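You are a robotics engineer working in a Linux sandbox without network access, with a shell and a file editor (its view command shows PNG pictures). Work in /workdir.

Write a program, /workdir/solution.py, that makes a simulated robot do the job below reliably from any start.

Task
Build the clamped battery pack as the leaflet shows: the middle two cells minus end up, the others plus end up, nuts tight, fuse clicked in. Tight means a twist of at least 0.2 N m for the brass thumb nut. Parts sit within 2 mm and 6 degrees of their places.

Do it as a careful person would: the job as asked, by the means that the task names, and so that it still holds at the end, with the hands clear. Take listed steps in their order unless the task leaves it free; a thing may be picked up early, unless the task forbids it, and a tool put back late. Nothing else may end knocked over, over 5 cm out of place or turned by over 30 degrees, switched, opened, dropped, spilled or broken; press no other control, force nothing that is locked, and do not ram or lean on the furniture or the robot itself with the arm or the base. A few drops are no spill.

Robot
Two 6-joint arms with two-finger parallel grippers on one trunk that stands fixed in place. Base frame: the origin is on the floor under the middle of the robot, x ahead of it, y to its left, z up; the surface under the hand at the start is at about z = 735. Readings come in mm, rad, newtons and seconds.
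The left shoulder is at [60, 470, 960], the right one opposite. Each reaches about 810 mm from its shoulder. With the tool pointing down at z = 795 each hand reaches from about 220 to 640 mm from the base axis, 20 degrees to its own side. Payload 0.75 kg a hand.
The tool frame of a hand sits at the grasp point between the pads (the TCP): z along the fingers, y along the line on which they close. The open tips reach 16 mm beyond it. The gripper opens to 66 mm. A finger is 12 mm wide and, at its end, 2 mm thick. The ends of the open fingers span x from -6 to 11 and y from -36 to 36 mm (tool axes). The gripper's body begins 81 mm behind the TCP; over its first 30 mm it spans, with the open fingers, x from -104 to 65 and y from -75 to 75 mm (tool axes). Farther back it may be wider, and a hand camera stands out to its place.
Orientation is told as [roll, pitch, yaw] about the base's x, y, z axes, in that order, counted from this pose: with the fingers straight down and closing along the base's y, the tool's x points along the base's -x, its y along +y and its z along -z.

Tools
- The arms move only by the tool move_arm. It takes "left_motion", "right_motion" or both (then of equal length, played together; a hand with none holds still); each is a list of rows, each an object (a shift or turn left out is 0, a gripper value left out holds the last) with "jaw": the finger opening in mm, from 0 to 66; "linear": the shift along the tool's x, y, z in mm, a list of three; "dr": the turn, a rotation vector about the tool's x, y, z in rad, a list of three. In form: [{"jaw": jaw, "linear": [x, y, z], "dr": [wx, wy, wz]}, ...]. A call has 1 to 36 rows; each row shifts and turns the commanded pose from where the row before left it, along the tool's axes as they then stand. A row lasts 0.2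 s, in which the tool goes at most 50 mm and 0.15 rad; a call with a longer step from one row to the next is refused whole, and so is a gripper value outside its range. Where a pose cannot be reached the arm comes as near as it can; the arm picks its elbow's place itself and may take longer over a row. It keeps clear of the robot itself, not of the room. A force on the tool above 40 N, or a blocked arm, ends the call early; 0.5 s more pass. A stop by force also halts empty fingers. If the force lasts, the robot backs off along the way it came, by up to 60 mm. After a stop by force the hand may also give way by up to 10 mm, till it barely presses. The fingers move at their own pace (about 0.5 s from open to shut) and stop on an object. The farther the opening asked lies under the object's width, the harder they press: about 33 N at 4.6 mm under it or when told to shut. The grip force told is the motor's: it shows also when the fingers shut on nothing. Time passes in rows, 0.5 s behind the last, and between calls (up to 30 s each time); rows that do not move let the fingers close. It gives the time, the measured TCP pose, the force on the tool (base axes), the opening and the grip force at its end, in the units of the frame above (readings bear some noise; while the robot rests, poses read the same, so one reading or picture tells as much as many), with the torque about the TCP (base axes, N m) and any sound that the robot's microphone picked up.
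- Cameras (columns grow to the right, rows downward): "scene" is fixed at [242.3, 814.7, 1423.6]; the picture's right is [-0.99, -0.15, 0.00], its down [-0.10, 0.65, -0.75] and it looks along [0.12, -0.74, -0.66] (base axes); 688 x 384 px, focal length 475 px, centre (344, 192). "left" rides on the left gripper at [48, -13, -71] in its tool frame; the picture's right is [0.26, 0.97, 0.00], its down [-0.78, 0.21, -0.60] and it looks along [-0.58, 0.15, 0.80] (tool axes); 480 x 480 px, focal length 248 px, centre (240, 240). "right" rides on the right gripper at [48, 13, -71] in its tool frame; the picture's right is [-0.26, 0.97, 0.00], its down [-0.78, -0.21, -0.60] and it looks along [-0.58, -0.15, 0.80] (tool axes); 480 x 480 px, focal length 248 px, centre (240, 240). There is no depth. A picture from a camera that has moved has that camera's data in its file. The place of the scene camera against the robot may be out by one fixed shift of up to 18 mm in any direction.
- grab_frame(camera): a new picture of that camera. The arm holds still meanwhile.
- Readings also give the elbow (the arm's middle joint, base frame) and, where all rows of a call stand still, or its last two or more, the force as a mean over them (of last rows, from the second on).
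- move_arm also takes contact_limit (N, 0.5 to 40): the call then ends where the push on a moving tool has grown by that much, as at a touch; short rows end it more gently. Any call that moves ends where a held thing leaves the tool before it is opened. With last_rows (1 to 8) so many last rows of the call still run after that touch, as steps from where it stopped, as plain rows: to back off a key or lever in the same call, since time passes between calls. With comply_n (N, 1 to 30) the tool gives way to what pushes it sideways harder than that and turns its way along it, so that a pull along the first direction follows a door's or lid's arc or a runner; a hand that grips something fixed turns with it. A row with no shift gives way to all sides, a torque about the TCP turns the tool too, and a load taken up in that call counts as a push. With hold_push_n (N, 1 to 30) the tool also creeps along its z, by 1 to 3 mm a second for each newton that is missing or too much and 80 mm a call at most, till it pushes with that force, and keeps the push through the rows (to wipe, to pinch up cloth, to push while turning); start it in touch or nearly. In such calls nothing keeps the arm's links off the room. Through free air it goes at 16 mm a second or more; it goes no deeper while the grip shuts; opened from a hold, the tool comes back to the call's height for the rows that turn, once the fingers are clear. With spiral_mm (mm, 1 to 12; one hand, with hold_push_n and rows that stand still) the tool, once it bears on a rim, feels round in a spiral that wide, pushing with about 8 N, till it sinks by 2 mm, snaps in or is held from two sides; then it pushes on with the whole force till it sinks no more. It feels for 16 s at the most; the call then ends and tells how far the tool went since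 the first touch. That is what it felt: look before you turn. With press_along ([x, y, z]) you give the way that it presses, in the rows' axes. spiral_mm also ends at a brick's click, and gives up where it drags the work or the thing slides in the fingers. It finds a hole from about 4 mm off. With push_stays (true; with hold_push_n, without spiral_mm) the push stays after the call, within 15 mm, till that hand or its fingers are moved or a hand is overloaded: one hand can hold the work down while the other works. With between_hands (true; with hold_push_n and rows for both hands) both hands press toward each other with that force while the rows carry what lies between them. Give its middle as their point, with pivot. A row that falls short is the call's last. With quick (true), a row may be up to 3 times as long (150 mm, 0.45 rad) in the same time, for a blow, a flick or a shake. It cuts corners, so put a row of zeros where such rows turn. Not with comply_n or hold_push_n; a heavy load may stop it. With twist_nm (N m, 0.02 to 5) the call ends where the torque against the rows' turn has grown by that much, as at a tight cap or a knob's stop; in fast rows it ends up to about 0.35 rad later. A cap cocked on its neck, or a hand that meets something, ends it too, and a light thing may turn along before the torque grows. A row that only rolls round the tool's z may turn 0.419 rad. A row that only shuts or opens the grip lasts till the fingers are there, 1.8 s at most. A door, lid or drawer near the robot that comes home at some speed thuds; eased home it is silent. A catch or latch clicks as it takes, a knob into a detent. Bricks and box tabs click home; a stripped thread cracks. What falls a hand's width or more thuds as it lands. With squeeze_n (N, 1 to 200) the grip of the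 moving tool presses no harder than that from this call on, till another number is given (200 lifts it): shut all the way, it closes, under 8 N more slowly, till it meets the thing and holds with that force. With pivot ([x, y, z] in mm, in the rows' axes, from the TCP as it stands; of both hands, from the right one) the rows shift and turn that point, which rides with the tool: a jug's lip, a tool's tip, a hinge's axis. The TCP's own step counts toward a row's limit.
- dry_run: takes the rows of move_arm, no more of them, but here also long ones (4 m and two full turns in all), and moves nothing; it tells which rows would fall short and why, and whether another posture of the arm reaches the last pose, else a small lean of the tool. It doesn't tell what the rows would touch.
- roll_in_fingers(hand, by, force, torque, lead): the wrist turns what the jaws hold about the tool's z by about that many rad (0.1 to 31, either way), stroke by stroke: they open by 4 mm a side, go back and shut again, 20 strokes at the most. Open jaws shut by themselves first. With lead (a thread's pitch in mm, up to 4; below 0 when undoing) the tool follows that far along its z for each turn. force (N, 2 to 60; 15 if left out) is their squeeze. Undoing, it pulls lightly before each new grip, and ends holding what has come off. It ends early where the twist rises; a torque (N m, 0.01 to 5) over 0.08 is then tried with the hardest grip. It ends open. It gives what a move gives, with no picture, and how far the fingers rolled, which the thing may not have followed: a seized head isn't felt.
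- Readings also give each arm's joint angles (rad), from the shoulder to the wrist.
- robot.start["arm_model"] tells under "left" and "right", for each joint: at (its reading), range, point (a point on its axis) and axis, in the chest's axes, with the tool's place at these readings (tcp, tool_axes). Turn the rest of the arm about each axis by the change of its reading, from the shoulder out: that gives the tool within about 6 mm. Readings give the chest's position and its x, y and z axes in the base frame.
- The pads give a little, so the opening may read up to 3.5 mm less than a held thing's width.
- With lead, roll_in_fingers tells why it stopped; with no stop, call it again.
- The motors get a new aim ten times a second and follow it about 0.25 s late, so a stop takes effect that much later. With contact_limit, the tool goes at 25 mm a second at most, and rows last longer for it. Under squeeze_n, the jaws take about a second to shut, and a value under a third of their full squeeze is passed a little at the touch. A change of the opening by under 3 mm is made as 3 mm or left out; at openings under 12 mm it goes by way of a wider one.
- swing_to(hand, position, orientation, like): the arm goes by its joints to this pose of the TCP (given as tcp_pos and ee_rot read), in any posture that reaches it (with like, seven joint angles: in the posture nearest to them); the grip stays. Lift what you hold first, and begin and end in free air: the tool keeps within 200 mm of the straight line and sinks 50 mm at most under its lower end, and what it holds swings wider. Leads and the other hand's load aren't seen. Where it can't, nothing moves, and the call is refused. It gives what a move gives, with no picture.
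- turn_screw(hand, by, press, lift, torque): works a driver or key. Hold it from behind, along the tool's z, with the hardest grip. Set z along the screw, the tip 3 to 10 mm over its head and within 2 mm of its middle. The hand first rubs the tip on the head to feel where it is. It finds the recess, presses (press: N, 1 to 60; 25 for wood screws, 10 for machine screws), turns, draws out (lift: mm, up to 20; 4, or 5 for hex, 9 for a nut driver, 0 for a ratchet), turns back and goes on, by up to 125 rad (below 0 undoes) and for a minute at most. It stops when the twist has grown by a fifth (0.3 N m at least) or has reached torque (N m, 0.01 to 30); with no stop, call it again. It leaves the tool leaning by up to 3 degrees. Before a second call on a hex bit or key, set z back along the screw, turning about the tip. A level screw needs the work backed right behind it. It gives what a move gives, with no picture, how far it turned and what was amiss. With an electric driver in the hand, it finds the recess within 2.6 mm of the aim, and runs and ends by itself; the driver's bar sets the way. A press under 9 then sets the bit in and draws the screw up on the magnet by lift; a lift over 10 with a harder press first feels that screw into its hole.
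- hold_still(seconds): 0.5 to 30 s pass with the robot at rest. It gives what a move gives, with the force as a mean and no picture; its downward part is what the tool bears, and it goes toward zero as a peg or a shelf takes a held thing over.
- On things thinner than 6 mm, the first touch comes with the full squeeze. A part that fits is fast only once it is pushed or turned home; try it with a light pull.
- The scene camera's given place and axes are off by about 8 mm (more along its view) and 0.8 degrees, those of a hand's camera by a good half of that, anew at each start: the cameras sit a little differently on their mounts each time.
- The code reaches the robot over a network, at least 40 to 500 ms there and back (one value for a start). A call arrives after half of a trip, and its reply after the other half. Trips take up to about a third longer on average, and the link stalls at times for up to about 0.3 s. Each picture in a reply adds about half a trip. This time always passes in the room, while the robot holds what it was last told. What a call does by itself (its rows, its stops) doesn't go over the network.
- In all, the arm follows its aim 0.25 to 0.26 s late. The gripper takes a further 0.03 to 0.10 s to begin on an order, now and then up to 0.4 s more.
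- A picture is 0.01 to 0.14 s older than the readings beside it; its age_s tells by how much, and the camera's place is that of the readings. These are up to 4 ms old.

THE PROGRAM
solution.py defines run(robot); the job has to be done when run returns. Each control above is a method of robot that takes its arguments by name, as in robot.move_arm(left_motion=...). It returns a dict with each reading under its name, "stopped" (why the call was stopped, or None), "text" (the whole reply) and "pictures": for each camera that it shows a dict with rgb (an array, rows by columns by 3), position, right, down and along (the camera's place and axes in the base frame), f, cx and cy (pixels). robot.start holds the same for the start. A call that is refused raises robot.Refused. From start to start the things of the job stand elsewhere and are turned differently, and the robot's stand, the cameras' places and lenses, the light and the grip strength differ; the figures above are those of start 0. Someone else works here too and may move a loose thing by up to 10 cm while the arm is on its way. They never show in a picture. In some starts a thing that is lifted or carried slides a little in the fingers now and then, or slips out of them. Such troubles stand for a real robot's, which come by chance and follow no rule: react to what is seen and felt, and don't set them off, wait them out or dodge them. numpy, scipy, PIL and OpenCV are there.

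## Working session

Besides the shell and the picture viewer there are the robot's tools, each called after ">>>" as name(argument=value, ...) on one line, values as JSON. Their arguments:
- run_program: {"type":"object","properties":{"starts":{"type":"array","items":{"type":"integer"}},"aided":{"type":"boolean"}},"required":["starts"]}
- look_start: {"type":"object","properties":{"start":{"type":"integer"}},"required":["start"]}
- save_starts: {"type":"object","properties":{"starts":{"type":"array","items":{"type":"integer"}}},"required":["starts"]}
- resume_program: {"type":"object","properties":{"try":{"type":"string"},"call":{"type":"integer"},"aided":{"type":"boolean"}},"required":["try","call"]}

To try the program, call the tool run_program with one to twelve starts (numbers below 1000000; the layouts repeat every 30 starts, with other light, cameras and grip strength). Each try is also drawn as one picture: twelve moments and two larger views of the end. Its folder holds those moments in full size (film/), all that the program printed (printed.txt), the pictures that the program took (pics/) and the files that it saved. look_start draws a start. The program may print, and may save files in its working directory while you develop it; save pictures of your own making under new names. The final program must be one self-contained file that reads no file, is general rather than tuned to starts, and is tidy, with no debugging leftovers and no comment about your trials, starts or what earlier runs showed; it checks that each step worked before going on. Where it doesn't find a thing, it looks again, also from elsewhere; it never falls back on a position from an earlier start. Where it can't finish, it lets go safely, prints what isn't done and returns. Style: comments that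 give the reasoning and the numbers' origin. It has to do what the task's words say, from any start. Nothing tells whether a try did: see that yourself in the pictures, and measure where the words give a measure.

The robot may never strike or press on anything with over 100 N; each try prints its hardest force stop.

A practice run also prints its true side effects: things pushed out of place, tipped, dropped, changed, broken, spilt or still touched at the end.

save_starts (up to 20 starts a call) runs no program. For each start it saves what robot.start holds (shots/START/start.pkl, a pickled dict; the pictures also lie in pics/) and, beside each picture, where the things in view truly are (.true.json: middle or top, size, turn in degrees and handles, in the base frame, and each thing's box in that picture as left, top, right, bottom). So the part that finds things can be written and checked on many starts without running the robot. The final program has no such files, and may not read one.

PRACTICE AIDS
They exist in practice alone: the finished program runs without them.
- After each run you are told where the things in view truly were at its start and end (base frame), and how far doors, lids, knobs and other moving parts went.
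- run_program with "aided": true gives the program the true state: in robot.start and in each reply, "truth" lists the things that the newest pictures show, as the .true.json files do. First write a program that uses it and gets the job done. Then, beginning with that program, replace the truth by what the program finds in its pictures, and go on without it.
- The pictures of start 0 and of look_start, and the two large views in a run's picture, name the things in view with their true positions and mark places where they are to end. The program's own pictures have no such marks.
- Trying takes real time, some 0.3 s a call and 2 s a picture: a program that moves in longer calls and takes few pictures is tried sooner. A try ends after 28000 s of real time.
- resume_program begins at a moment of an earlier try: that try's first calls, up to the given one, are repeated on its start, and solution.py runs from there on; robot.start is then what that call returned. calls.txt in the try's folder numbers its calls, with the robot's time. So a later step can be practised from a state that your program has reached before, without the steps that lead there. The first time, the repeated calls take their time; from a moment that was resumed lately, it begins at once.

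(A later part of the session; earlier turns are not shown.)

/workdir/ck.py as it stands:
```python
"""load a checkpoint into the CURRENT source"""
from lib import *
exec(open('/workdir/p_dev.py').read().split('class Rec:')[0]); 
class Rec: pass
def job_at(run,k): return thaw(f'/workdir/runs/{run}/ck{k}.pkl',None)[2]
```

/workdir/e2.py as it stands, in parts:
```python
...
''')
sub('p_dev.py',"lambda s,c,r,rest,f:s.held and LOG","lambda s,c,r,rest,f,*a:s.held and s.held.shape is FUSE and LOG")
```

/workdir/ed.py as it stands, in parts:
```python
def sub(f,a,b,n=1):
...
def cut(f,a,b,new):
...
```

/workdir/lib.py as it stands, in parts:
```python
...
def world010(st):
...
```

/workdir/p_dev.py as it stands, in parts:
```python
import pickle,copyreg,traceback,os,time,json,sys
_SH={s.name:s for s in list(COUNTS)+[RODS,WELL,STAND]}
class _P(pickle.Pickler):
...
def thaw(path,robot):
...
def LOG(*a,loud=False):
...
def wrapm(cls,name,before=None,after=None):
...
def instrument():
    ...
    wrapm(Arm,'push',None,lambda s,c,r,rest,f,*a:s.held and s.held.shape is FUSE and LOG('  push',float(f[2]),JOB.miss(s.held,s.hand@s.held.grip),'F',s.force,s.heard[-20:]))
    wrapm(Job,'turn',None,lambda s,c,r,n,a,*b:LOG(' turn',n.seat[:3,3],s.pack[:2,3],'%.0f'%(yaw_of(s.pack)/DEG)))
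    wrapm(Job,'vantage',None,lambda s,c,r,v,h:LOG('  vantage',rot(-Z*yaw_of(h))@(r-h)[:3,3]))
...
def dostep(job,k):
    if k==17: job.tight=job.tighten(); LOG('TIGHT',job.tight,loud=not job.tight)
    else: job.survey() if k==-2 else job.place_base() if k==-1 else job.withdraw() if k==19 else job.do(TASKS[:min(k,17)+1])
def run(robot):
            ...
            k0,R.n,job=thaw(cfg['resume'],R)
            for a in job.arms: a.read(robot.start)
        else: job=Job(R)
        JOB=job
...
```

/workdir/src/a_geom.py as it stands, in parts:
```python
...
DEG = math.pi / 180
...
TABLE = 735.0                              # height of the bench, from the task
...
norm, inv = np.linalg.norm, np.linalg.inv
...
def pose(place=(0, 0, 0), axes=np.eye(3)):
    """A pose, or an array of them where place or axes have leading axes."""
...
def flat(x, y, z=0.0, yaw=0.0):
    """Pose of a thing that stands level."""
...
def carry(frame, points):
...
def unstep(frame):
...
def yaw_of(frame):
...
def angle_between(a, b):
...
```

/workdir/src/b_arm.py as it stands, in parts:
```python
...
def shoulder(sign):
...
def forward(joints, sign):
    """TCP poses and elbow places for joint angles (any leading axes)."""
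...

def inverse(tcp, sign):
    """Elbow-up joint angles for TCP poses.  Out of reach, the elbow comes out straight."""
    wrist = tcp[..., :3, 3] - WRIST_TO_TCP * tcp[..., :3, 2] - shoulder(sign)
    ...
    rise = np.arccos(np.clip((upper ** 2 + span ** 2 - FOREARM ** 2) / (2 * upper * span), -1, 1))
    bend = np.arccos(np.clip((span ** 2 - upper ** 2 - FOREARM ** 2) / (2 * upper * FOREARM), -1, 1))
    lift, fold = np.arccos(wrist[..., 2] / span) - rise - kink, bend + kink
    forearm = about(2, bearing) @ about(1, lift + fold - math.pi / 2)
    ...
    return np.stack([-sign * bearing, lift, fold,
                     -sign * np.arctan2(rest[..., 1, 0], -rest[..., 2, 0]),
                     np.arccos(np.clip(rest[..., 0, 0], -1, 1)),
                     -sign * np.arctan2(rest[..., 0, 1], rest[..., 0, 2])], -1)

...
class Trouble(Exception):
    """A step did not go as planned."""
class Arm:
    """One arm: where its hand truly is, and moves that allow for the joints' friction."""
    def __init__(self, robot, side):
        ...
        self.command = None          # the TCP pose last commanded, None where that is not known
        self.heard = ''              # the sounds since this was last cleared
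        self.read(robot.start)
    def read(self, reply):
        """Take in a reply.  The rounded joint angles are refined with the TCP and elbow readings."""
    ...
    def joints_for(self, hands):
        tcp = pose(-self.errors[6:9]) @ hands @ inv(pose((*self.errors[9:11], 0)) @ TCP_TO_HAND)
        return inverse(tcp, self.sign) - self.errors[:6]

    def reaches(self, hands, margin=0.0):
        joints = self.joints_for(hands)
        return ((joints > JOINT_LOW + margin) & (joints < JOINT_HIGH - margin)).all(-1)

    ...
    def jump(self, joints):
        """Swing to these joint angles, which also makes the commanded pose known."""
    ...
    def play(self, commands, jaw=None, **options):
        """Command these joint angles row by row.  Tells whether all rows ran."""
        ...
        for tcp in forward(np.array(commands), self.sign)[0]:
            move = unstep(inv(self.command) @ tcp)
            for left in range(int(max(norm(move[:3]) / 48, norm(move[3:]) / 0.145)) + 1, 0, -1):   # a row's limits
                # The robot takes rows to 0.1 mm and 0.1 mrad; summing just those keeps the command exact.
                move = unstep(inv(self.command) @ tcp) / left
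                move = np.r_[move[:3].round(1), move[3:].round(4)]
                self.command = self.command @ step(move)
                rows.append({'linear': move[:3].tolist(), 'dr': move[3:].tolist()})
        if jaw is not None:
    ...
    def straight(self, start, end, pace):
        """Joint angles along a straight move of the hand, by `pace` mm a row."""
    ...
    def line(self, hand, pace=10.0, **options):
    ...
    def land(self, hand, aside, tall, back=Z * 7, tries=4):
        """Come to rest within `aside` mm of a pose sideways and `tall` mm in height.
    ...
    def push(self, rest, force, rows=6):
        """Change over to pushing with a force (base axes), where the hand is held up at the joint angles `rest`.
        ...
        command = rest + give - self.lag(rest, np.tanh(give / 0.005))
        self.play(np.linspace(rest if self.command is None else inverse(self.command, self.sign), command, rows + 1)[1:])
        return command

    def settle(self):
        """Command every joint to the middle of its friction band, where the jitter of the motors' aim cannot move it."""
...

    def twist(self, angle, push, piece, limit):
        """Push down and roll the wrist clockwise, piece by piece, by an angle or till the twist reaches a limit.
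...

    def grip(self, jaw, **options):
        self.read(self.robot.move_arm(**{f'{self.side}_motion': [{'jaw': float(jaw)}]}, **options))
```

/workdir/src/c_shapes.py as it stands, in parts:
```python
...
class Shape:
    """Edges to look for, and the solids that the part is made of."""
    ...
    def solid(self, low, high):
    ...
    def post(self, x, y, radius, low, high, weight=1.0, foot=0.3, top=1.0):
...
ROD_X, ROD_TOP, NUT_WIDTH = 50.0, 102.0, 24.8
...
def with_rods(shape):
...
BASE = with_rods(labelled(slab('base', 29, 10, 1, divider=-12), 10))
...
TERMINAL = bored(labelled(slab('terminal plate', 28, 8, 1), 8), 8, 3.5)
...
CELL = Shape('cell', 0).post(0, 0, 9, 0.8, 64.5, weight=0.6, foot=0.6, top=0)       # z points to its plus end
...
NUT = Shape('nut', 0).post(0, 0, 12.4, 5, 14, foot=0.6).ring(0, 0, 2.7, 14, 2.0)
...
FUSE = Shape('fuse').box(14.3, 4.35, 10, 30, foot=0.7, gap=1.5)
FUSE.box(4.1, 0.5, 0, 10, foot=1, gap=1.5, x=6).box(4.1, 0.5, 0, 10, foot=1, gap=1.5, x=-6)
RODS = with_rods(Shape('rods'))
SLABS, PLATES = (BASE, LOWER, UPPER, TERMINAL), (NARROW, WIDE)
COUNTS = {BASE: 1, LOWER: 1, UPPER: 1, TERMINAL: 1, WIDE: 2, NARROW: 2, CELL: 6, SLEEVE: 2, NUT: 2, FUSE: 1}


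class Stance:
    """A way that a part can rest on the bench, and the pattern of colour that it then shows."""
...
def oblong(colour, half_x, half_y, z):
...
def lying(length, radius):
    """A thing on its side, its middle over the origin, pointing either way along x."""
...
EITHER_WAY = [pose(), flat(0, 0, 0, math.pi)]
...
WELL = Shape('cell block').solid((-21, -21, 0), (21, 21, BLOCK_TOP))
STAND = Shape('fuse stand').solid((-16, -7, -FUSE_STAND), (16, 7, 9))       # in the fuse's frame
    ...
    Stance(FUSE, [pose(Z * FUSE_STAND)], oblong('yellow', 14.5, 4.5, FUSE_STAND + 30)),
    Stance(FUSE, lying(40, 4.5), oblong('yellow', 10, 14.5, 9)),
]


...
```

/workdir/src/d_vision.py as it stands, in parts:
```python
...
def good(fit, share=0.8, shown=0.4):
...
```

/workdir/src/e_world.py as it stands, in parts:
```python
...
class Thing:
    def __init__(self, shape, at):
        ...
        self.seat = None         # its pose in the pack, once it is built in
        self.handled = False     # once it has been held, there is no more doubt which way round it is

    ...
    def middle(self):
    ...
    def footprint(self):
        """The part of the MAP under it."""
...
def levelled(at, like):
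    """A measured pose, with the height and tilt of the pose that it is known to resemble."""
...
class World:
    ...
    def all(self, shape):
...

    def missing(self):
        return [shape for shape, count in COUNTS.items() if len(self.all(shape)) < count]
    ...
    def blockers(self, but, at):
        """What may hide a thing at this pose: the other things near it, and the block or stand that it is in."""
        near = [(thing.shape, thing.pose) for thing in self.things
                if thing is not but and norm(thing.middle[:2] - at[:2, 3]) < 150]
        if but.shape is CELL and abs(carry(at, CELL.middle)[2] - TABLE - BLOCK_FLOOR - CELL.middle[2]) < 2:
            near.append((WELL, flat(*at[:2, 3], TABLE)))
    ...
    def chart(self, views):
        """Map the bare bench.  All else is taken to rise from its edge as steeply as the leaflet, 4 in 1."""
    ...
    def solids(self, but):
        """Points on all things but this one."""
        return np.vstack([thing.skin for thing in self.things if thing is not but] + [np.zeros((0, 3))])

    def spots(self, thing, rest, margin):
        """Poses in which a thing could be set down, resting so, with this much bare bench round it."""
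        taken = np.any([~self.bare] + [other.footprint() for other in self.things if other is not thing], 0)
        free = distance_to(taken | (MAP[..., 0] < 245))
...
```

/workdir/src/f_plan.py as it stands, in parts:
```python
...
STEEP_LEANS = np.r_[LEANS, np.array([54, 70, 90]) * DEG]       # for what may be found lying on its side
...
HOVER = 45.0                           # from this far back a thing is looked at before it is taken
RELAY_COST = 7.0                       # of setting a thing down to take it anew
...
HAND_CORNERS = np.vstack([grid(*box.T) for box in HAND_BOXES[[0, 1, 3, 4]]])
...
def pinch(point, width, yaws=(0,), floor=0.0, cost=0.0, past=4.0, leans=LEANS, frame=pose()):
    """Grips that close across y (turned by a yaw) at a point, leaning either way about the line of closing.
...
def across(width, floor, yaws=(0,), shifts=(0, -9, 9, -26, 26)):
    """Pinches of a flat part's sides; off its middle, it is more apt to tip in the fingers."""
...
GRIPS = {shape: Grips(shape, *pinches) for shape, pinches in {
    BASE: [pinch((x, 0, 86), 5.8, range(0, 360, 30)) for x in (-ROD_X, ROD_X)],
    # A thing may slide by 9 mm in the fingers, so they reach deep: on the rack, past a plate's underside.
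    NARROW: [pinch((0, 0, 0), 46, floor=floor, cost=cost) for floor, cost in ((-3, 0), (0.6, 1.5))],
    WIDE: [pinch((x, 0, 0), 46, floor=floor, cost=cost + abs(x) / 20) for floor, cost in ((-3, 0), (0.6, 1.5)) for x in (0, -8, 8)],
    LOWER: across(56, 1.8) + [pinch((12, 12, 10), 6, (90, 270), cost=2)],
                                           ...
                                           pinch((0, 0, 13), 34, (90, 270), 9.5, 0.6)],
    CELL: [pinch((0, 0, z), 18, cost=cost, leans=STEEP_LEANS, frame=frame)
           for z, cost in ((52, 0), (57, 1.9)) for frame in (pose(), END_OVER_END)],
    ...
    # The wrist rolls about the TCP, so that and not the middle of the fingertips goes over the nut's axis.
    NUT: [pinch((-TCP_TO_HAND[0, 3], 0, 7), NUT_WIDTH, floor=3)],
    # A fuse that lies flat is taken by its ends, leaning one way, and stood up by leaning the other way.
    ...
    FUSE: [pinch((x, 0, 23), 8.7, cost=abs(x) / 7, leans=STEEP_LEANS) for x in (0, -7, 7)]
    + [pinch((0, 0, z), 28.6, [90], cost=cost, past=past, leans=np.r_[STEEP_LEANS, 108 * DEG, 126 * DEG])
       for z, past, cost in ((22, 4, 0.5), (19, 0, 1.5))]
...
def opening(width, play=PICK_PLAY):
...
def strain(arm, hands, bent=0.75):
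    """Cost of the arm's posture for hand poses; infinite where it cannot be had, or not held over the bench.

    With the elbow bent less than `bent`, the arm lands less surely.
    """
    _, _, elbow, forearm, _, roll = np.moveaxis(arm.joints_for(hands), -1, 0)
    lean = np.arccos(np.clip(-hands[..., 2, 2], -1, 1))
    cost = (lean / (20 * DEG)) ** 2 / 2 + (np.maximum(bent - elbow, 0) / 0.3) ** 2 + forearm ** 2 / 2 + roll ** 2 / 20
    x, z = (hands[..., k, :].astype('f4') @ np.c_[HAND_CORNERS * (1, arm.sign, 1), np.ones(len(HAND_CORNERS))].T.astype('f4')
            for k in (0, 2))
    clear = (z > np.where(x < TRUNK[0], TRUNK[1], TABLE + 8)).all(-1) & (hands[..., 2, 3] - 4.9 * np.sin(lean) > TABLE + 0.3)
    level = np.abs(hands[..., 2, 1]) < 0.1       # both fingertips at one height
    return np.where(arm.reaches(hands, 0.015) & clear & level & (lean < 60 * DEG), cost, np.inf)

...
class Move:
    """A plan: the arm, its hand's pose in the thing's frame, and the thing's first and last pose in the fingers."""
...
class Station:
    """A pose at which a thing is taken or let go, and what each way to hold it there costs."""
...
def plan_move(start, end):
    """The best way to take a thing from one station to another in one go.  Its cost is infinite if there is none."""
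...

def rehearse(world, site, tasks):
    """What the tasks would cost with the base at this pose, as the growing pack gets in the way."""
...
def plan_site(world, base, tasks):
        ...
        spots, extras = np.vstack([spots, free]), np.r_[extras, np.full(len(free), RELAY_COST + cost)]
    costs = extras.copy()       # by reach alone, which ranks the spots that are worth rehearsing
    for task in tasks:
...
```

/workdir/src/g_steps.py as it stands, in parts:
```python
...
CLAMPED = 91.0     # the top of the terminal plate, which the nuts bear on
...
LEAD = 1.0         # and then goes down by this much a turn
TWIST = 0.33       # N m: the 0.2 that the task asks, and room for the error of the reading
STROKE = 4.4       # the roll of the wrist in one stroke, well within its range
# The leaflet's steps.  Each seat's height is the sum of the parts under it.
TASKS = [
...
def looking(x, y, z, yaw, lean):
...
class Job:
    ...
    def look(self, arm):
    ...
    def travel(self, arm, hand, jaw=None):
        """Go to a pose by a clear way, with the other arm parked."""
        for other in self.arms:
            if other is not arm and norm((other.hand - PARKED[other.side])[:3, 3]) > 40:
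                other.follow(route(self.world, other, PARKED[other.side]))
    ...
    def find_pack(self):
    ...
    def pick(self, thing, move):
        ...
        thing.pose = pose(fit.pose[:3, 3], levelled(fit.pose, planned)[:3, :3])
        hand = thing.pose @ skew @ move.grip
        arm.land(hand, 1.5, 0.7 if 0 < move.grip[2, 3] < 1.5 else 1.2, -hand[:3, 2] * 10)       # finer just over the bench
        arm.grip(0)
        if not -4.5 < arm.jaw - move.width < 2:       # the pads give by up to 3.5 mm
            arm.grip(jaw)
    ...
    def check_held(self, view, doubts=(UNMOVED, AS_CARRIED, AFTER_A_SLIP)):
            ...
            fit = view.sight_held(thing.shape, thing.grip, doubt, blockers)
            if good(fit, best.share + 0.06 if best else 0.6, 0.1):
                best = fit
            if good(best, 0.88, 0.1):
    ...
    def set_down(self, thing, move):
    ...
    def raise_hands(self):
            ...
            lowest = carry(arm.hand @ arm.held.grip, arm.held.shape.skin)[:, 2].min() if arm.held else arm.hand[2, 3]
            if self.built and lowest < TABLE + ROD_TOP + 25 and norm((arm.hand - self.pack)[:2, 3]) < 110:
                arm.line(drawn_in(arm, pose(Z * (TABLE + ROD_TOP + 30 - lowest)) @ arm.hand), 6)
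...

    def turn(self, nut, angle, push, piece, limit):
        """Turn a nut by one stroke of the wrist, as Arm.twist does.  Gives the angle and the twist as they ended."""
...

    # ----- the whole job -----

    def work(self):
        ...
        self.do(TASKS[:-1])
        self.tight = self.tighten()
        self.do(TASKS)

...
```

```bash
cd /workdir; export OMP_NUM_THREADS=1 OPENBLAS_NUM_THREADS=1
cat > m46.py <<'E'
from ck import *
import glob,lib
def world(st):
    ck=sorted(glob.glob(f'runs/*_start{st}/ck-1.pkl')); ck=[c for c in ck if c[5:8]>='033']
    if ck: job=thaw(ck[-1],None)[2]; W=job.world
    else:
        A,V,T,W=world010(st); W.bare,W.relief=pickle.load(open(f'v/r{st}.pkl','rb'))
    class VV:
        def bare(s): return W.bare
    W.chart([VV()]); return W
if __name__=='__main__':
  for st in list(range(12))+list(range(14,26)):
    W=world(st)
    if W.missing(): print(st,'missing'); continue
    base=W.all(BASE)[0]; s=''
    for m in(18,12,7):
        f=W.spots(base,pose(),m); yaw=np.abs(f[:,1,0])
        N=f[:,None,:2,3]+f[:,None,:2,0]*np.array([[-50],[50]])*np.sign(f[:,1,0])[:,None,None]
        r=np.maximum(norm(N[:,0]-(60,-470),axis=1),norm(N[:,1]-(60,470),axis=1))
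        s+='  %4d/%3d/%3d'%(len(f),((yaw>.7)&(r<575)).sum(),((yaw>.9)&(r<575)).sum())
    print(st,base.pose[:2,3].round(),s,flush=True)
E
time python3 m46.py
```

```text
0 [446. 140.]   1629/ 67/ 47  2124/134/ 91  2577/181/131
1 missing
2 [524.  -7.]    934/  0/  0  1205/  0/  0  1637/  0/  0
3 [413. 167.]    419/ 18/ 18   765/ 47/ 47  1219/112/ 98
4 [422. -24.]    727/113/ 81  1173/231/154  1573/328/224
5 [297.  10.]    422/182/128   754/311/208  1173/393/270
6 [334.  88.]   1100/  0/  0  1575/ 10/  8  2090/ 16/ 14
7 [322. 160.]    550/  0/  0   911/  0/  0  1270/  0/  0
8 [331.  63.]    348/135/110   630/218/165  1039/276/209
9 [464. -27.]   1074/ 30/ 30  1564/ 50/ 46  2065/ 96/ 90
10 [433. -80.]    444/  0/  0   802/  7/  7  1284/ 18/ 18
11 [399.  32.]    589/ 49/ 33   998/ 97/ 62  1541/147/107
14 [533. -10.]     37/  0/  0   166/  0/  0   411/  6/  0
15 [466. 101.]    971/  0/  0  1350/  0/  0  1880/  0/  0
16 [404.  89.]   1124/ 78/ 54  1468/137/ 97  1854/189/135
17 [444. 101.]    470/  2/  2   835/  2/  2  1341/  8/  8
18 [336.  77.]    403/ 54/ 39   749/131/ 97  1210/215/161
19 [ 480. -108.]    461/  0/  0   917/  0/  0  1457/  0/  0
20 [380.  91.]   1141/ 12/ 10  1468/ 18/ 16  1842/ 48/ 38
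21 [508.   7.]    814/  1/  1  1230/ 10/  6  1761/ 39/ 19
22 [370.  16.]    563/102/ 59  1049/194/123  1701/308/201
23 [536.  91.]    677/  0/  0   943/  0/  0  1358/  0/  0
24 [456.  81.]   1505/  0/  0  2198/  0/  0  2963/  2/  2
25 [393.  46.]    665/ 36/ 13  1080/ 93/ 51  1626/124/ 76
real	0m6.004s
user	0m5.410s
sys	0m0.464s
```

```bash
cd /workdir; export OMP_NUM_THREADS=1 OPENBLAS_NUM_THREADS=1; rm -rf src_bak2; cp -r src src_bak2
cat > e7.py <<'E'
from ed import *
# ---- arm ----
sub('b','def inverse(tcp, sign):\n    """Elbow-up joint angles for TCP poses.  Out of reach, the elbow comes out straight."""',
 'def inverse(tcp, sign, bend=1):\n    """Elbow-up joint angles for TCP poses, with the wrist bent down (1) or up (-1).  Out of reach, the elbow is straight."""')
sub('b',"""    bend = np.arccos(np.clip((span ** 2""","""    crook = np.arccos(np.clip((span ** 2""")
sub('b',"rise - kink, bend + kink","rise - kink, crook + kink")
sub('b',"""                     -sign * np.arctan2(rest[..., 1, 0], -rest[..., 2, 0]),
                     np.arccos(np.clip(rest[..., 0, 0], -1, 1)),
                     -sign * np.arctan2(rest[..., 0, 1], rest[..., 0, 2])], -1)""",
"""                     -sign * np.arctan2(bend * rest[..., 1, 0], -bend * rest[..., 2, 0]),
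                     bend * np.arccos(np.clip(rest[..., 0, 0], -1, 1)),
                     -sign * np.arctan2(bend * rest[..., 0, 1], bend * rest[..., 0, 2])], -1)""")
sub('b',"""        self.heard = ''              # the sounds""","""        self.bend = 1                # the wrist is bent down, but up (-1) while the hand holds the pack down
        self.heard = ''              # the sounds""")
sub('b',"return inverse(tcp, self.sign) - self.errors[:6]","return inverse(tcp, self.sign, self.bend) - self.errors[:6]")
sub('b',"""        joints = self.joints_for(hands)
        return""","""        joints = self.joints_for(hands) * (1, 1, 1, 1, self.bend, 1)
        return""")
sub('b',"""            move = unstep(inv(self.command) @ tcp)
            for left in range(int(max(norm(move[:3]) / 48, norm(move[3:]) / 0.145)) + 1, 0, -1):   # a row's limits
                # The robot takes rows to 0.1 mm and 0.1 mrad; summing just those keeps the command exact.
                move = unstep(inv(self.command) @ tcp) / left
                move = np.r_[move[:3].round(1), move[3:].round(4)]
""","""            move = unstep(inv(self.command) @ tcp)
            roll = norm(move[:3]) < 0.2 and norm(move[3:5]) < 3e-4 and abs(move[5]) > 0.1
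            for left in range(int(max(norm(move[:3]) / 48, norm(move[3:]) / (0.41 if roll else 0.145))) + 1, 0, -1):   # row limits
                # The robot takes rows to 0.1 mm and 0.1 mrad; summing just those keeps the command exact.
                move = unstep(inv(self.command) @ tcp) / left
                move = np.r_[move[:3].round(1), move[3:].round(4)] * (np.eye(6)[5] if roll else 1)
""")
sub('b',"""        self.play(np.linspace(rest if self.command is None else inverse(self.command, self.sign), command, rows + 1)[1:])
        return command
""","""        start = rest if self.command is None else inverse(self.command, self.sign, self.bend)
        self.play(np.linspace(start, command, rows + 1)[1:])
""")
cut('b',"    def twist(self","    def grip(self",'''    def roll(self, angle):
        """Roll the wrist alone, clockwise as seen from above, and come to rest."""
        angles = np.r_[np.linspace(0, angle, int(abs(angle) / 0.4) + 2)[1:], angle, angle]
        self.play(inverse(self.command, self.sign) - self.sign * angles[:, None] * np.eye(6)[5])

    def twist(self, angle, push, piece, limit):
        """Push down and roll clockwise, piece by piece, by an angle or till the twist is over a limit twice in a row.

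        Gives the angle turned, and whether the limit was reached.
        """
        rest, felt, count = self.joints, [0, 0], math.ceil(angle / piece)
        self.push(rest, -Z * push, 3)
        while len(felt) < count + 2 and min(felt[-2:]) < limit:
            self.roll(angle / count)
            # Fingers that have slid down or aside may rub on something else, and that is no twist of the thing's.
            if norm(np.diff(forward(np.array([rest, self.joints]), self.sign)[0][:, :3, 3], axis=0)) > 6:
                break
            felt.append(self.torque[2])
        turned = self.sign * (rest - self.joints)[5]
        self.settle()       # else the hand would drop as the fingers open
        return turned, min(felt[-2:]) >= limit

''')
# ---- shapes ----
sub('c',"RODS = with_rods(Shape('rods'))\n","""RODS = with_rods(Shape('rods'))
PACK = Shape('pack', 1).solid((-62, -28, 0), (62, 28, 91)).solid((-17, -7, 91), (17, 7, 102))       # as it is carried
PACK.post(ROD_X, 0, 12.4, 96, 106, 0, 0, 0).post(-ROD_X, 0, 12.4, 96, 106, 0, 0, 0)
PACK.edges = TERMINAL.edges + np.eye(13)[2] * 83       # what shows of it is the terminal plate
""")
sub('c',"""    Stance(FUSE, lying(40, 4.5), oblong('yellow', 10, 14.5, 9)),
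""","""    Stance(FUSE, lying(40, 4.5), oblong('yellow', 10, 14.5, 9)),
    Stance(PACK, EITHER_WAY, oblong('grey', 62, 28, 91)),
""")
# ---- world ----
sub('e',"""        self.handled = False """,'''        self.askew = False       # it has fallen with an edge on something else, so its pose is only roughly this
        self.handled = False ''')
sub('e',"""    def missing(self):""",'''    def others(self, but):
        """All things but this one.  The pack stands for all that is built into it."""
        return [thing for thing in self.things if thing is not but and (thing.seat is None or not but or but.shape is not PACK)]

    def missing(self):''')
sub('e',"""        near = [(thing.shape, thing.pose) for thing in self.things
                if thing is not but and norm(thing.middle[:2] - at[:2, 3]) < 150]
""","""        near = [(thing.shape, thing.pose) for thing in self.others(but) if norm(thing.middle[:2] - at[:2, 3]) < 150]
""")
sub('e',"[thing.skin for thing in self.things if thing is not but]","[thing.skin for thing in self.others(but)]")
sub('e',"[other.footprint() for other in self.things if other is not thing]","[other.footprint() for other in self.others(thing)]")
# ---- plan ----
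sub('f',"""    CELL: [pinch(""","""    PACK: across(56, 74, (0, 180), [0]),       # by the upper frame, which the nuts keep on
    CELL: [pinch(""")
sub('f',"NUT_WIDTH, floor=3)]","NUT_WIDTH, floor=3, leans=STEEP_LEANS[:-2])]")
sub('f',"np.r_[STEEP_LEANS, 108 * DEG, 126 * DEG]","np.r_[STEEP_LEANS, np.array([108, 124, 135]) * DEG]")
sub('f',"""    With the elbow bent less than `bent`, the arm lands less surely.""","""    With the elbow bent less than `bent`, or the shoulder near the end of its range, the arm lands less surely.""")
sub('f',"    _, _, elbow, forearm","    _, lift, elbow, forearm")
sub('f',"""+ forearm ** 2 / 2 + roll ** 2 / 20
""","""+ forearm ** 2 / 2 + roll ** 2 / 20
    cost += (np.maximum(lift - 1.1, 0) / 0.06) ** 2
""")
sub('f',"(lean < 60 * DEG)","(lean < 68 * DEG)")
sub('f',"def rehearse(",'''def awkwardness(sites):
    """How ill poses of the pack suit two hands at once: each has to get over one nut, from its own side.  Up to 1 will do.

    Worked out from the links' lengths: the nuts within 570 mm of the shoulders, the pack within 32 degrees of crosswise.
    """
    along = sites[..., :2, 0] * np.sign(sites[..., 1:2, 0])
    far = np.max([norm(sites[..., :2, 3] + sign * ROD_X * along - shoulder(sign)[:2], axis=-1) for sign in (1, -1)], 0)
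    return np.maximum((far - 470) / 100, np.abs(along[..., 0]) / math.sin(32 * DEG) + (along[..., 1] == 0) * 2)


def plan_shift(world, pack):
    """The move that brings the stacked pack to where both hands can work on its nuts."""
    best, start = Move(np.inf), Station(world, pack, pack.pose)
    for margin, cost in ((18, 0), (12, 2), (7, 6)):
        spots = world.spots(pack, pose(), margin)
        # Well in from the bench's front edge, and by a short way.
        costs = cost + 4 * awkwardness(spots) ** 2 + np.exp((310 - spots[:, 0, 3]) / 20) + norm(
            (spots - pack.pose)[:, :2, [0, 3]] * (60, 1), axis=(1, 2)) / 80
        for k in np.argsort(costs)[:30]:
            if costs[k] < best.cost:
                move = plan_move(start, Station(world, pack, spots[k]))
                move.cost += costs[k]
                best = min(best, move, key=lambda move: move.cost)
    return best


def rehearse(''')
sub('f',"""    costs = extras.copy() ""","""    extras = extras + RELAY_COST * (awkwardness(spots) > 1)       # from there the pack would have to be shifted later
    costs = extras.copy() """)
# ---- steps ----
sub('g',"""TWIST = 0.33       # N m: the 0.2 that the task asks, and room for the error of the reading
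STROKE = 4.4       # the roll of the wrist in one stroke, well within its range
""","""TWIST = 0.29       # N m: the 0.2 that the task asks, 0.03 for the wrist's own friction, and twice the reading's noise
STROKE = 5.15      # the roll of the wrist in one stroke, well within its range
""")
sub('g','''        """Go to a pose by a clear way, with the other arm parked."""
        for other in self.arms:
            if other is not arm and norm''','''        """Go to a pose by a clear way, with the other arm parked unless it holds the pack down."""
        for other in self.arms:
            if other is not arm and other.bend > 0 and norm''')
sub('g',"""        hand = thing.pose @ skew @ move.grip
""","""        hand = thing.pose @ skew @ move.grip
        if not arm.reaches(hand):
            return False
""")
sub('g',"""            if good(fit, best.share + 0.06 if best else 0.6, 0.1):
""","""            least = 0.86 if thing.shape in PLATES and doubt is not doubts[0] else 0.6       # copper on copper fits many ways
            if good(fit, max(least, best.share + 0.06 if best else 0), 0.1):
""")
sub('g',"""            if self.built and lowest <""","""            if self.built and arm.bend > 0 and lowest <""")
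cut('g',"    def turn(self, nut","    # ----- the whole job",'''    def stroke(self, arm, nut, angle, push, piece, limit):
        """Turn a nut by one stroke of the wrist, as Arm.twist does.  Tells whether the twist reached the limit."""

        def wound_up(height):
            """The hand so high over its grip on the nut's rim, with the wrist rolled back."""
            at, grip = pose(Z * (height + 4)) @ nut.pose, GRIPS[NUT].hands[0, 0]
            return at @ flat(0, 0, 0, STROKE / 2 - arm.sign * arm.joints_for(at @ grip)[5]) @ grip

        if norm((arm.hand - wound_up(0))[:3, 3]) < 15:       # it is there from the last stroke
            arm.roll(arm.sign * arm.joints[5] - STROKE / 2)
        else:
            self.raise_hands()
            self.travel(arm, wound_up(HOVER), opening(NUT_WIDTH))
        if not self.sight_pack(self.look(arm), False, 6):
            raise Trouble('the pack is not where it was')
        if norm((arm.hand - wound_up(0))[:3, 3] / (1.2, 1.2, 2)) > 1:
            arm.land(wound_up(0), 0.7, 1.2)
        arm.grip(0)
        if abs(arm.jaw - NUT_WIDTH + 1) > 3:
            raise Trouble('the fingers have missed the nut')
        turned, reached = arm.twist(angle, push, piece, limit)
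        nut.seat[2, 3] = max(nut.seat[2, 3] - LEAD * turned / (2 * math.pi), CLAMPED)
        self.move_pack(self.pack)
        arm.grip(opening(NUT_WIDTH))
        return reached

    def run_down(self, nut):
        """Spin a nut down till it nearly bears.  A push of 10 N keeps the pack still under so little twist."""
        arm = min(self.arms, key=lambda arm: norm(nut.middle - shoulder(arm.sign)))
        for _ in range(12):
            angle = (nut.seat[2, 3] - CLAMPED - 0.3) / LEAD * 2 * math.pi
            if angle > 1:
                self.stroke(arm, nut, min(angle, STROKE), 10, STROKE, TWIST)

    def shift_pack(self):
        """Carry the pack to where both hands can work on it, unless it is there."""
        for _ in range(3):
            if awkwardness(self.pack) < 1:
                return
            self.raise_hands()
            pack = Thing(PACK, self.pack)
            pack.handled, move = True, plan_shift(self.world, pack)
            if not move.arm or awkwardness(move.end) > awkwardness(self.pack) - 0.2:
                return
            try:
                if self.pick(pack, move):
                    self.set_down(pack, move)
            finally:
                self.move_pack(levelled(move.arm.hand @ pack.grip if move.arm.held else pack.pose, self.pack))
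            if pack not in self.world.stays:
                self.find_pack()

    def hold_down(self, arm, nut, other):
        """Press on a nut with shut fingers, leaning back so far that the other hand can spin over the other nut."""
        arm.grip(0)
        arm.bend = -1
        hands = np.array([looking(*carry(nut.pose, Z * 18.5), yaw, 66) for yaw in range(0, 360, 5)])       # a tip's corner on it
        gaps = np.array([norm((carry(hand, HAND_CORNERS * (1, arm.sign, 1)) - other.middle)[:, :2], axis=1).min() for hand in hands])
        costs = strain(arm, hands) + (np.maximum(150 - gaps, 0) / 6) ** 2       # a spinning hand sweeps a radius of 112 mm
        hand = hands[costs.argmin()]
        if costs.min() < np.inf:
            arm.jump(arm.joints_for(pose(Z * 90) @ hand))
        if norm((arm.hand - hand)[:2, 3]) > 25 or arm.joints[4] > 0:
            raise Trouble(f'the {arm.side} hand cannot get to the pack')
        arm.land(pose(Z * 12) @ hand, 1.5, 4)
        arm.line(pose(-Z * 2) @ arm.hand @ pose(arm.hand[2, :3] * -12), 3)
        for _ in range(2):       # the links bend under the first push, which takes some of it off
            arm.push(arm.joints, -Z * 14)

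    def let_up(self, arm):
        """Take the hand that holds the pack down away."""
        if arm.joints[4] < 0:
            arm.line(pose(Z * 90) @ arm.hand)
        arm.bend = 1
        arm.jump(arm.joints_for(PARKED[arm.side]))

    def tighten(self, nut, other, limit):
        """Tighten a nut to a twist, while the other hand keeps the pack from turning along."""
        self.shift_pack()
        holder, arm = sorted(self.arms, key=lambda arm: arm.sign * (nut.middle - other.middle)[1])
        self.raise_hands()
        self.travel(holder, PARKED[holder.side])
        try:
            self.hold_down(holder, other, nut)
            # Once a nut bears, its twist grows by 0.15 N m in 0.3 rad.
            if not any(self.stroke(arm, nut, STROKE, 4, 0.3, limit) for _ in range(4)):
                raise Trouble('a nut does not get tight')
        finally:
            arm.grip(opening(NUT_WIDTH))
            self.raise_hands()
            self.let_up(holder)

    def clamp(self):
        """Run both nuts down, then tighten them by turns: one alone would tip the terminal plate."""
        one, other = (thing for thing in self.built if thing.shape is NUT)
        for action, *arguments in ((self.run_down, one), (self.run_down, other), (self.tighten, one, other, 0.13),
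                                   (self.tighten, other, one, TWIST), (self.tighten, one, other, TWIST)):
            for last in (False, False, True):
                try:
                    action(*arguments)
                    break
                except Trouble as trouble:
                    for arm in self.arms:
                        if not arm.held:
                            arm.grip(opening(NUT_WIDTH, 20))
                    self.recover(trouble)
                    if last:
                        raise
        self.tight = True

''')
sub('g',"        arm.line(pose(-Z * 2) @ arm.hand @ pose(arm.hand[2, :3] * -12), 3)\n","        arm.line(pose(Z * (hand[2, 3] - 2 - arm.hand[2, 3])) @ arm.hand, 3)\n")
sub('g',"        self.tight = self.tighten()\n","        self.clamp()\n")
# ---- dev ----
sub('p_dev.py',"[RODS,WELL,STAND]","[RODS,WELL,STAND,PACK]")
sub('p_dev.py',"job.tight=job.tighten();","job.clamp();")
sub('p_dev.py',"""    wrapm(Job,'turn',None,lambda s,c,r,n,a,*b:""","""    wrapm(Job,'hold_down',None,lambda s,c,r,a,n,o:LOG(' hold',a.side,(a.hand[:3,3]-carry(n.pose,Z*18.5)),'F',a.force,'q',a.joints*10))
    wrapm(Job,'let_up',lambda s,a:LOG(' letup',a.hand[:3,3],'F',a.force))
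    wrapm(Job,'stroke',None,lambda s,c,r,a,n,*b:""")
sub('p_dev.py',"            for a in job.arms: a.read(robot.start)\n","""            for a in job.arms: a.read(robot.start); a.bend=1
            for t in job.world.things+job.world.stays: t.__dict__.setdefault('askew',False)
""")
E
python3 e7.py; cat ed.py | head -20; cat > m47.py <<'E'
from m46 import *
for st in list(range(12))+list(range(14,26)):
    W=world(st)
    if W.missing(): continue
    for a in W.arms: a.bend=1
    W.things=[t for t in W.things if t.shape is FUSE]
    out=''
    for site in (flat(457,104,TABLE,1.2),flat(330,10,TABLE,0.1)):
        p=Thing(PACK,site); t0=time.time(); m=plan_shift(W,p)
        if not m.arm: out+=' NONE'; continue
        out+=f"  {m.end[:2,3].round()} {yaw_of(m.end)/DEG:.0f} awk{awkwardness(m.end):.2f} c{m.cost:.1f} {m.arm.side[0]}{angle_between((site@m.grip)[:3,2],-Z)/DEG:.0f} {time.time()-t0:.0f}s"
        N=[carry(m.end,(e,0,91)) for e in(-50,50)]; N.sort(key=lambda n:-n[1])
        for arm,n,o in zip(W.arms,N,N[::-1]):
            arm.bend=-1
            hands=np.array([looking(*(n+Z*18.5),yaw,66) for yaw in range(0,360,5)])
            gaps=np.array([norm((carry(h,HAND_CORNERS*(1,arm.sign,1))-o)[:,:2],axis=1).min() for h in hands])
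            c=strain(arm,hands)+(np.maximum(150-gaps,0)/6)**2; k=c.argmin(); out+=' g%d q5 %.1f'%(gaps[k]-112,arm.joints_for(hands[k])[4]); arm.bend=1
    print(st,out,flush=True)
E
python3 m47.py
```

```text
def sub(f,a,b,n=1):
    f=f if '/' in f or f.startswith('p_') else __import__('glob').glob(f'/workdir/src/{f}_*.py')[0]
    s=open(f).read(); assert s.count(a)==n,(f,a,s.count(a)); open(f,'w').write(s.replace(a,b))
def cut(f,a,b,new):
    f=f if '/' in f or f.startswith('p_') else __import__('glob').glob(f'/workdir/src/{f}_*.py')[0]
    s=open(f).read(); i=s.index(a); j=s.index(b,i) if b else len(s); open(f,'w').write(s[:i]+new+s[j:])
0   [337.  56.] 68 awk0.75 c4.9 l0 1s g34 q5 -1.0 g38 q5 -0.6  [337.  56.] 68 awk0.75 c4.4 l0 1s g34 q5 -1.0 g38 q5 -0.6
2   [373.  44.] 68 awk0.82 c4.8 l0 0s g34 q5 -1.1 g36 q5 -0.6  [349.  56.] 68 awk0.80 c4.6 l0 1s g34 q5 -1.1 g38 q5 -0.6
3   [349.  -4.] 90 awk0.43 c3.6 l0 1s g35 q5 -0.8 g35 q5 -0.8  [337.  -4.] 90 awk0.36 c2.5 r0 1s g35 q5 -0.8 g35 q5 -0.8
4   [325.  -4.] 90 awk0.30 c3.7 l0 0s g35 q5 -0.8 g35 q5 -0.8  [325.  -4.] 90 awk0.30 c2.6 r0 1s g35 q5 -0.8 g35 q5 -0.8
5   [349.  -4.] 90 awk0.43 c3.6 l0 1s g35 q5 -0.8 g35 q5 -0.8  [337.  -4.] 90 awk0.36 c2.5 r0 1s g35 q5 -0.8 g35 q5 -0.8
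6   [457.   8.] 90 awk1.14 c7.5 l10 1s g35 q5 -0.8 g35 q5 -0.7  [313. 104.] 68 awk1.07 c7.8 l0 1s g34 q5 -1.1 g36 q5 -0.5
7   [445.  92.] 45 awk1.62 c11.7 l0 1s g14 q5 -1.0 g37 q5 -0.5  [433.  80.] 45 awk1.46 c13.0 l0 1s g14 q5 -1.0 g37 q5 -0.5
8   [337.  32.] 90 awk0.60 c4.2 l0 1s g35 q5 -0.9 g35 q5 -0.7  [325.  32.] 90 awk0.54 c3.4 r0 1s g35 q5 -0.9 g35 q5 -0.7
9   [349.  -4.] 90 awk0.43 c3.6 l0 1s g35 q5 -0.7 g35 q5 -0.8  [337.  -4.] 90 awk0.36 c2.5 r0 1s g35 q5 -0.8 g35 q5 -0.8
10   [349.  -4.] 90 awk0.43 c3.6 l0 1s g35 q5 -0.8 g35 q5 -0.7  [337.  -4.] 90 awk0.36 c2.5 r0 1s g35 q5 -0.8 g35 q5 -0.8
11   [397.   8.] 90 awk0.75 c4.4 l0 1s g35 q5 -0.8 g35 q5 -0.8  [397.  -4.] 90 awk0.72 c4.1 r0 1s g35 q5 -0.8 g35 q5 -0.8
14   [349.  -4.] 90 awk0.43 c3.6 l0 1s g35 q5 -0.8 g35 q5 -0.8  [337.  -4.] 90 awk0.36 c2.5 r0 1s g35 q5 -0.8 g35 q5 -0.8
15   [313.  56.] 68 awk0.72 c5.6 l0 0s g36 q5 -1.1 g36 q5 -0.6  [313.  56.] 68 awk0.72 c4.7 r0 0s g36 q5 -1.1 g36 q5 -0.6
16   [361.  44.] 68 awk0.76 c4.6 l0 1s g33 q5 -1.0 g38 q5 -0.6  [325.  44.] 90 awk0.64 c4.0 r0 1s g35 q5 -0.9 g35 q5 -0.7
17   [445.  -4.] 90 awk1.03 c6.7 l10 0s g35 q5 -0.8 g35 q5 -0.8  [445.  -4.] 90 awk1.03 c7.0 r10 0s g35 q5 -0.8 g35 q5 -0.8
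18   [337.  56.] 68 awk0.75 c4.9 l0 1s g34 q5 -1.0 g38 q5 -0.6  [337.  56.] 68 awk0.75 c4.4 l0 1s g34 q5 -1.0 g38 q5 -0.6
19   [349.  -4.] 90 awk0.43 c3.6 l0 1s g35 q5 -0.8 g35 q5 -0.8  [337.  -4.] 90 awk0.36 c2.5 r0 1s g35 q5 -0.8 g35 q5 -0.8
20   [337.  68.] 90 awk0.91 c5.9 l0 0s g35 q5 -0.9 g35 q5 -0.6  [337.  68.] -90 awk0.91 c5.6 l0 0s g35 q5 -0.9 g35 q5 -0.6
21   [385.  32.] 68 awk0.79 c4.6 l0 1s g33 q5 -1.0 g36 q5 -0.6  [361.  44.] 68 awk0.76 c4.3 l0 1s g33 q5 -1.0 g38 q5 -0.6
22   [349.   8.] 90 awk0.46 c3.6 l0 1s g35 q5 -0.8 g35 q5 -0.8  [337.   8.] 90 awk0.40 c2.6 r0 1s g35 q5 -0.8 g35 q5 -0.8
23   [325.  80.] 68 awk0.91 c6.2 l0 1s g34 q5 -1.1 g38 q5 -0.5  [325.  80.] 68 awk0.91 c5.8 l0 1s g34 q5 -1.1 g38 q5 -0.5
24   [409.  44.] 68 awk1.02 c5.9 l0 0s g33 q5 -1.1 g36 q5 -0.6  [409.  44.] 68 awk1.02 c6.4 l0 0s g33 q5 -1.1 g36 q5 -0.6
25   [301.   8.] 90 awk0.21 c4.8 l0 1s g35 q5 -0.8 g35 q5 -0.8  [301.   8.] 90 awk0.21 c3.5 r0 1s g35 q5 -0.8 g35 q5 -0.8
```

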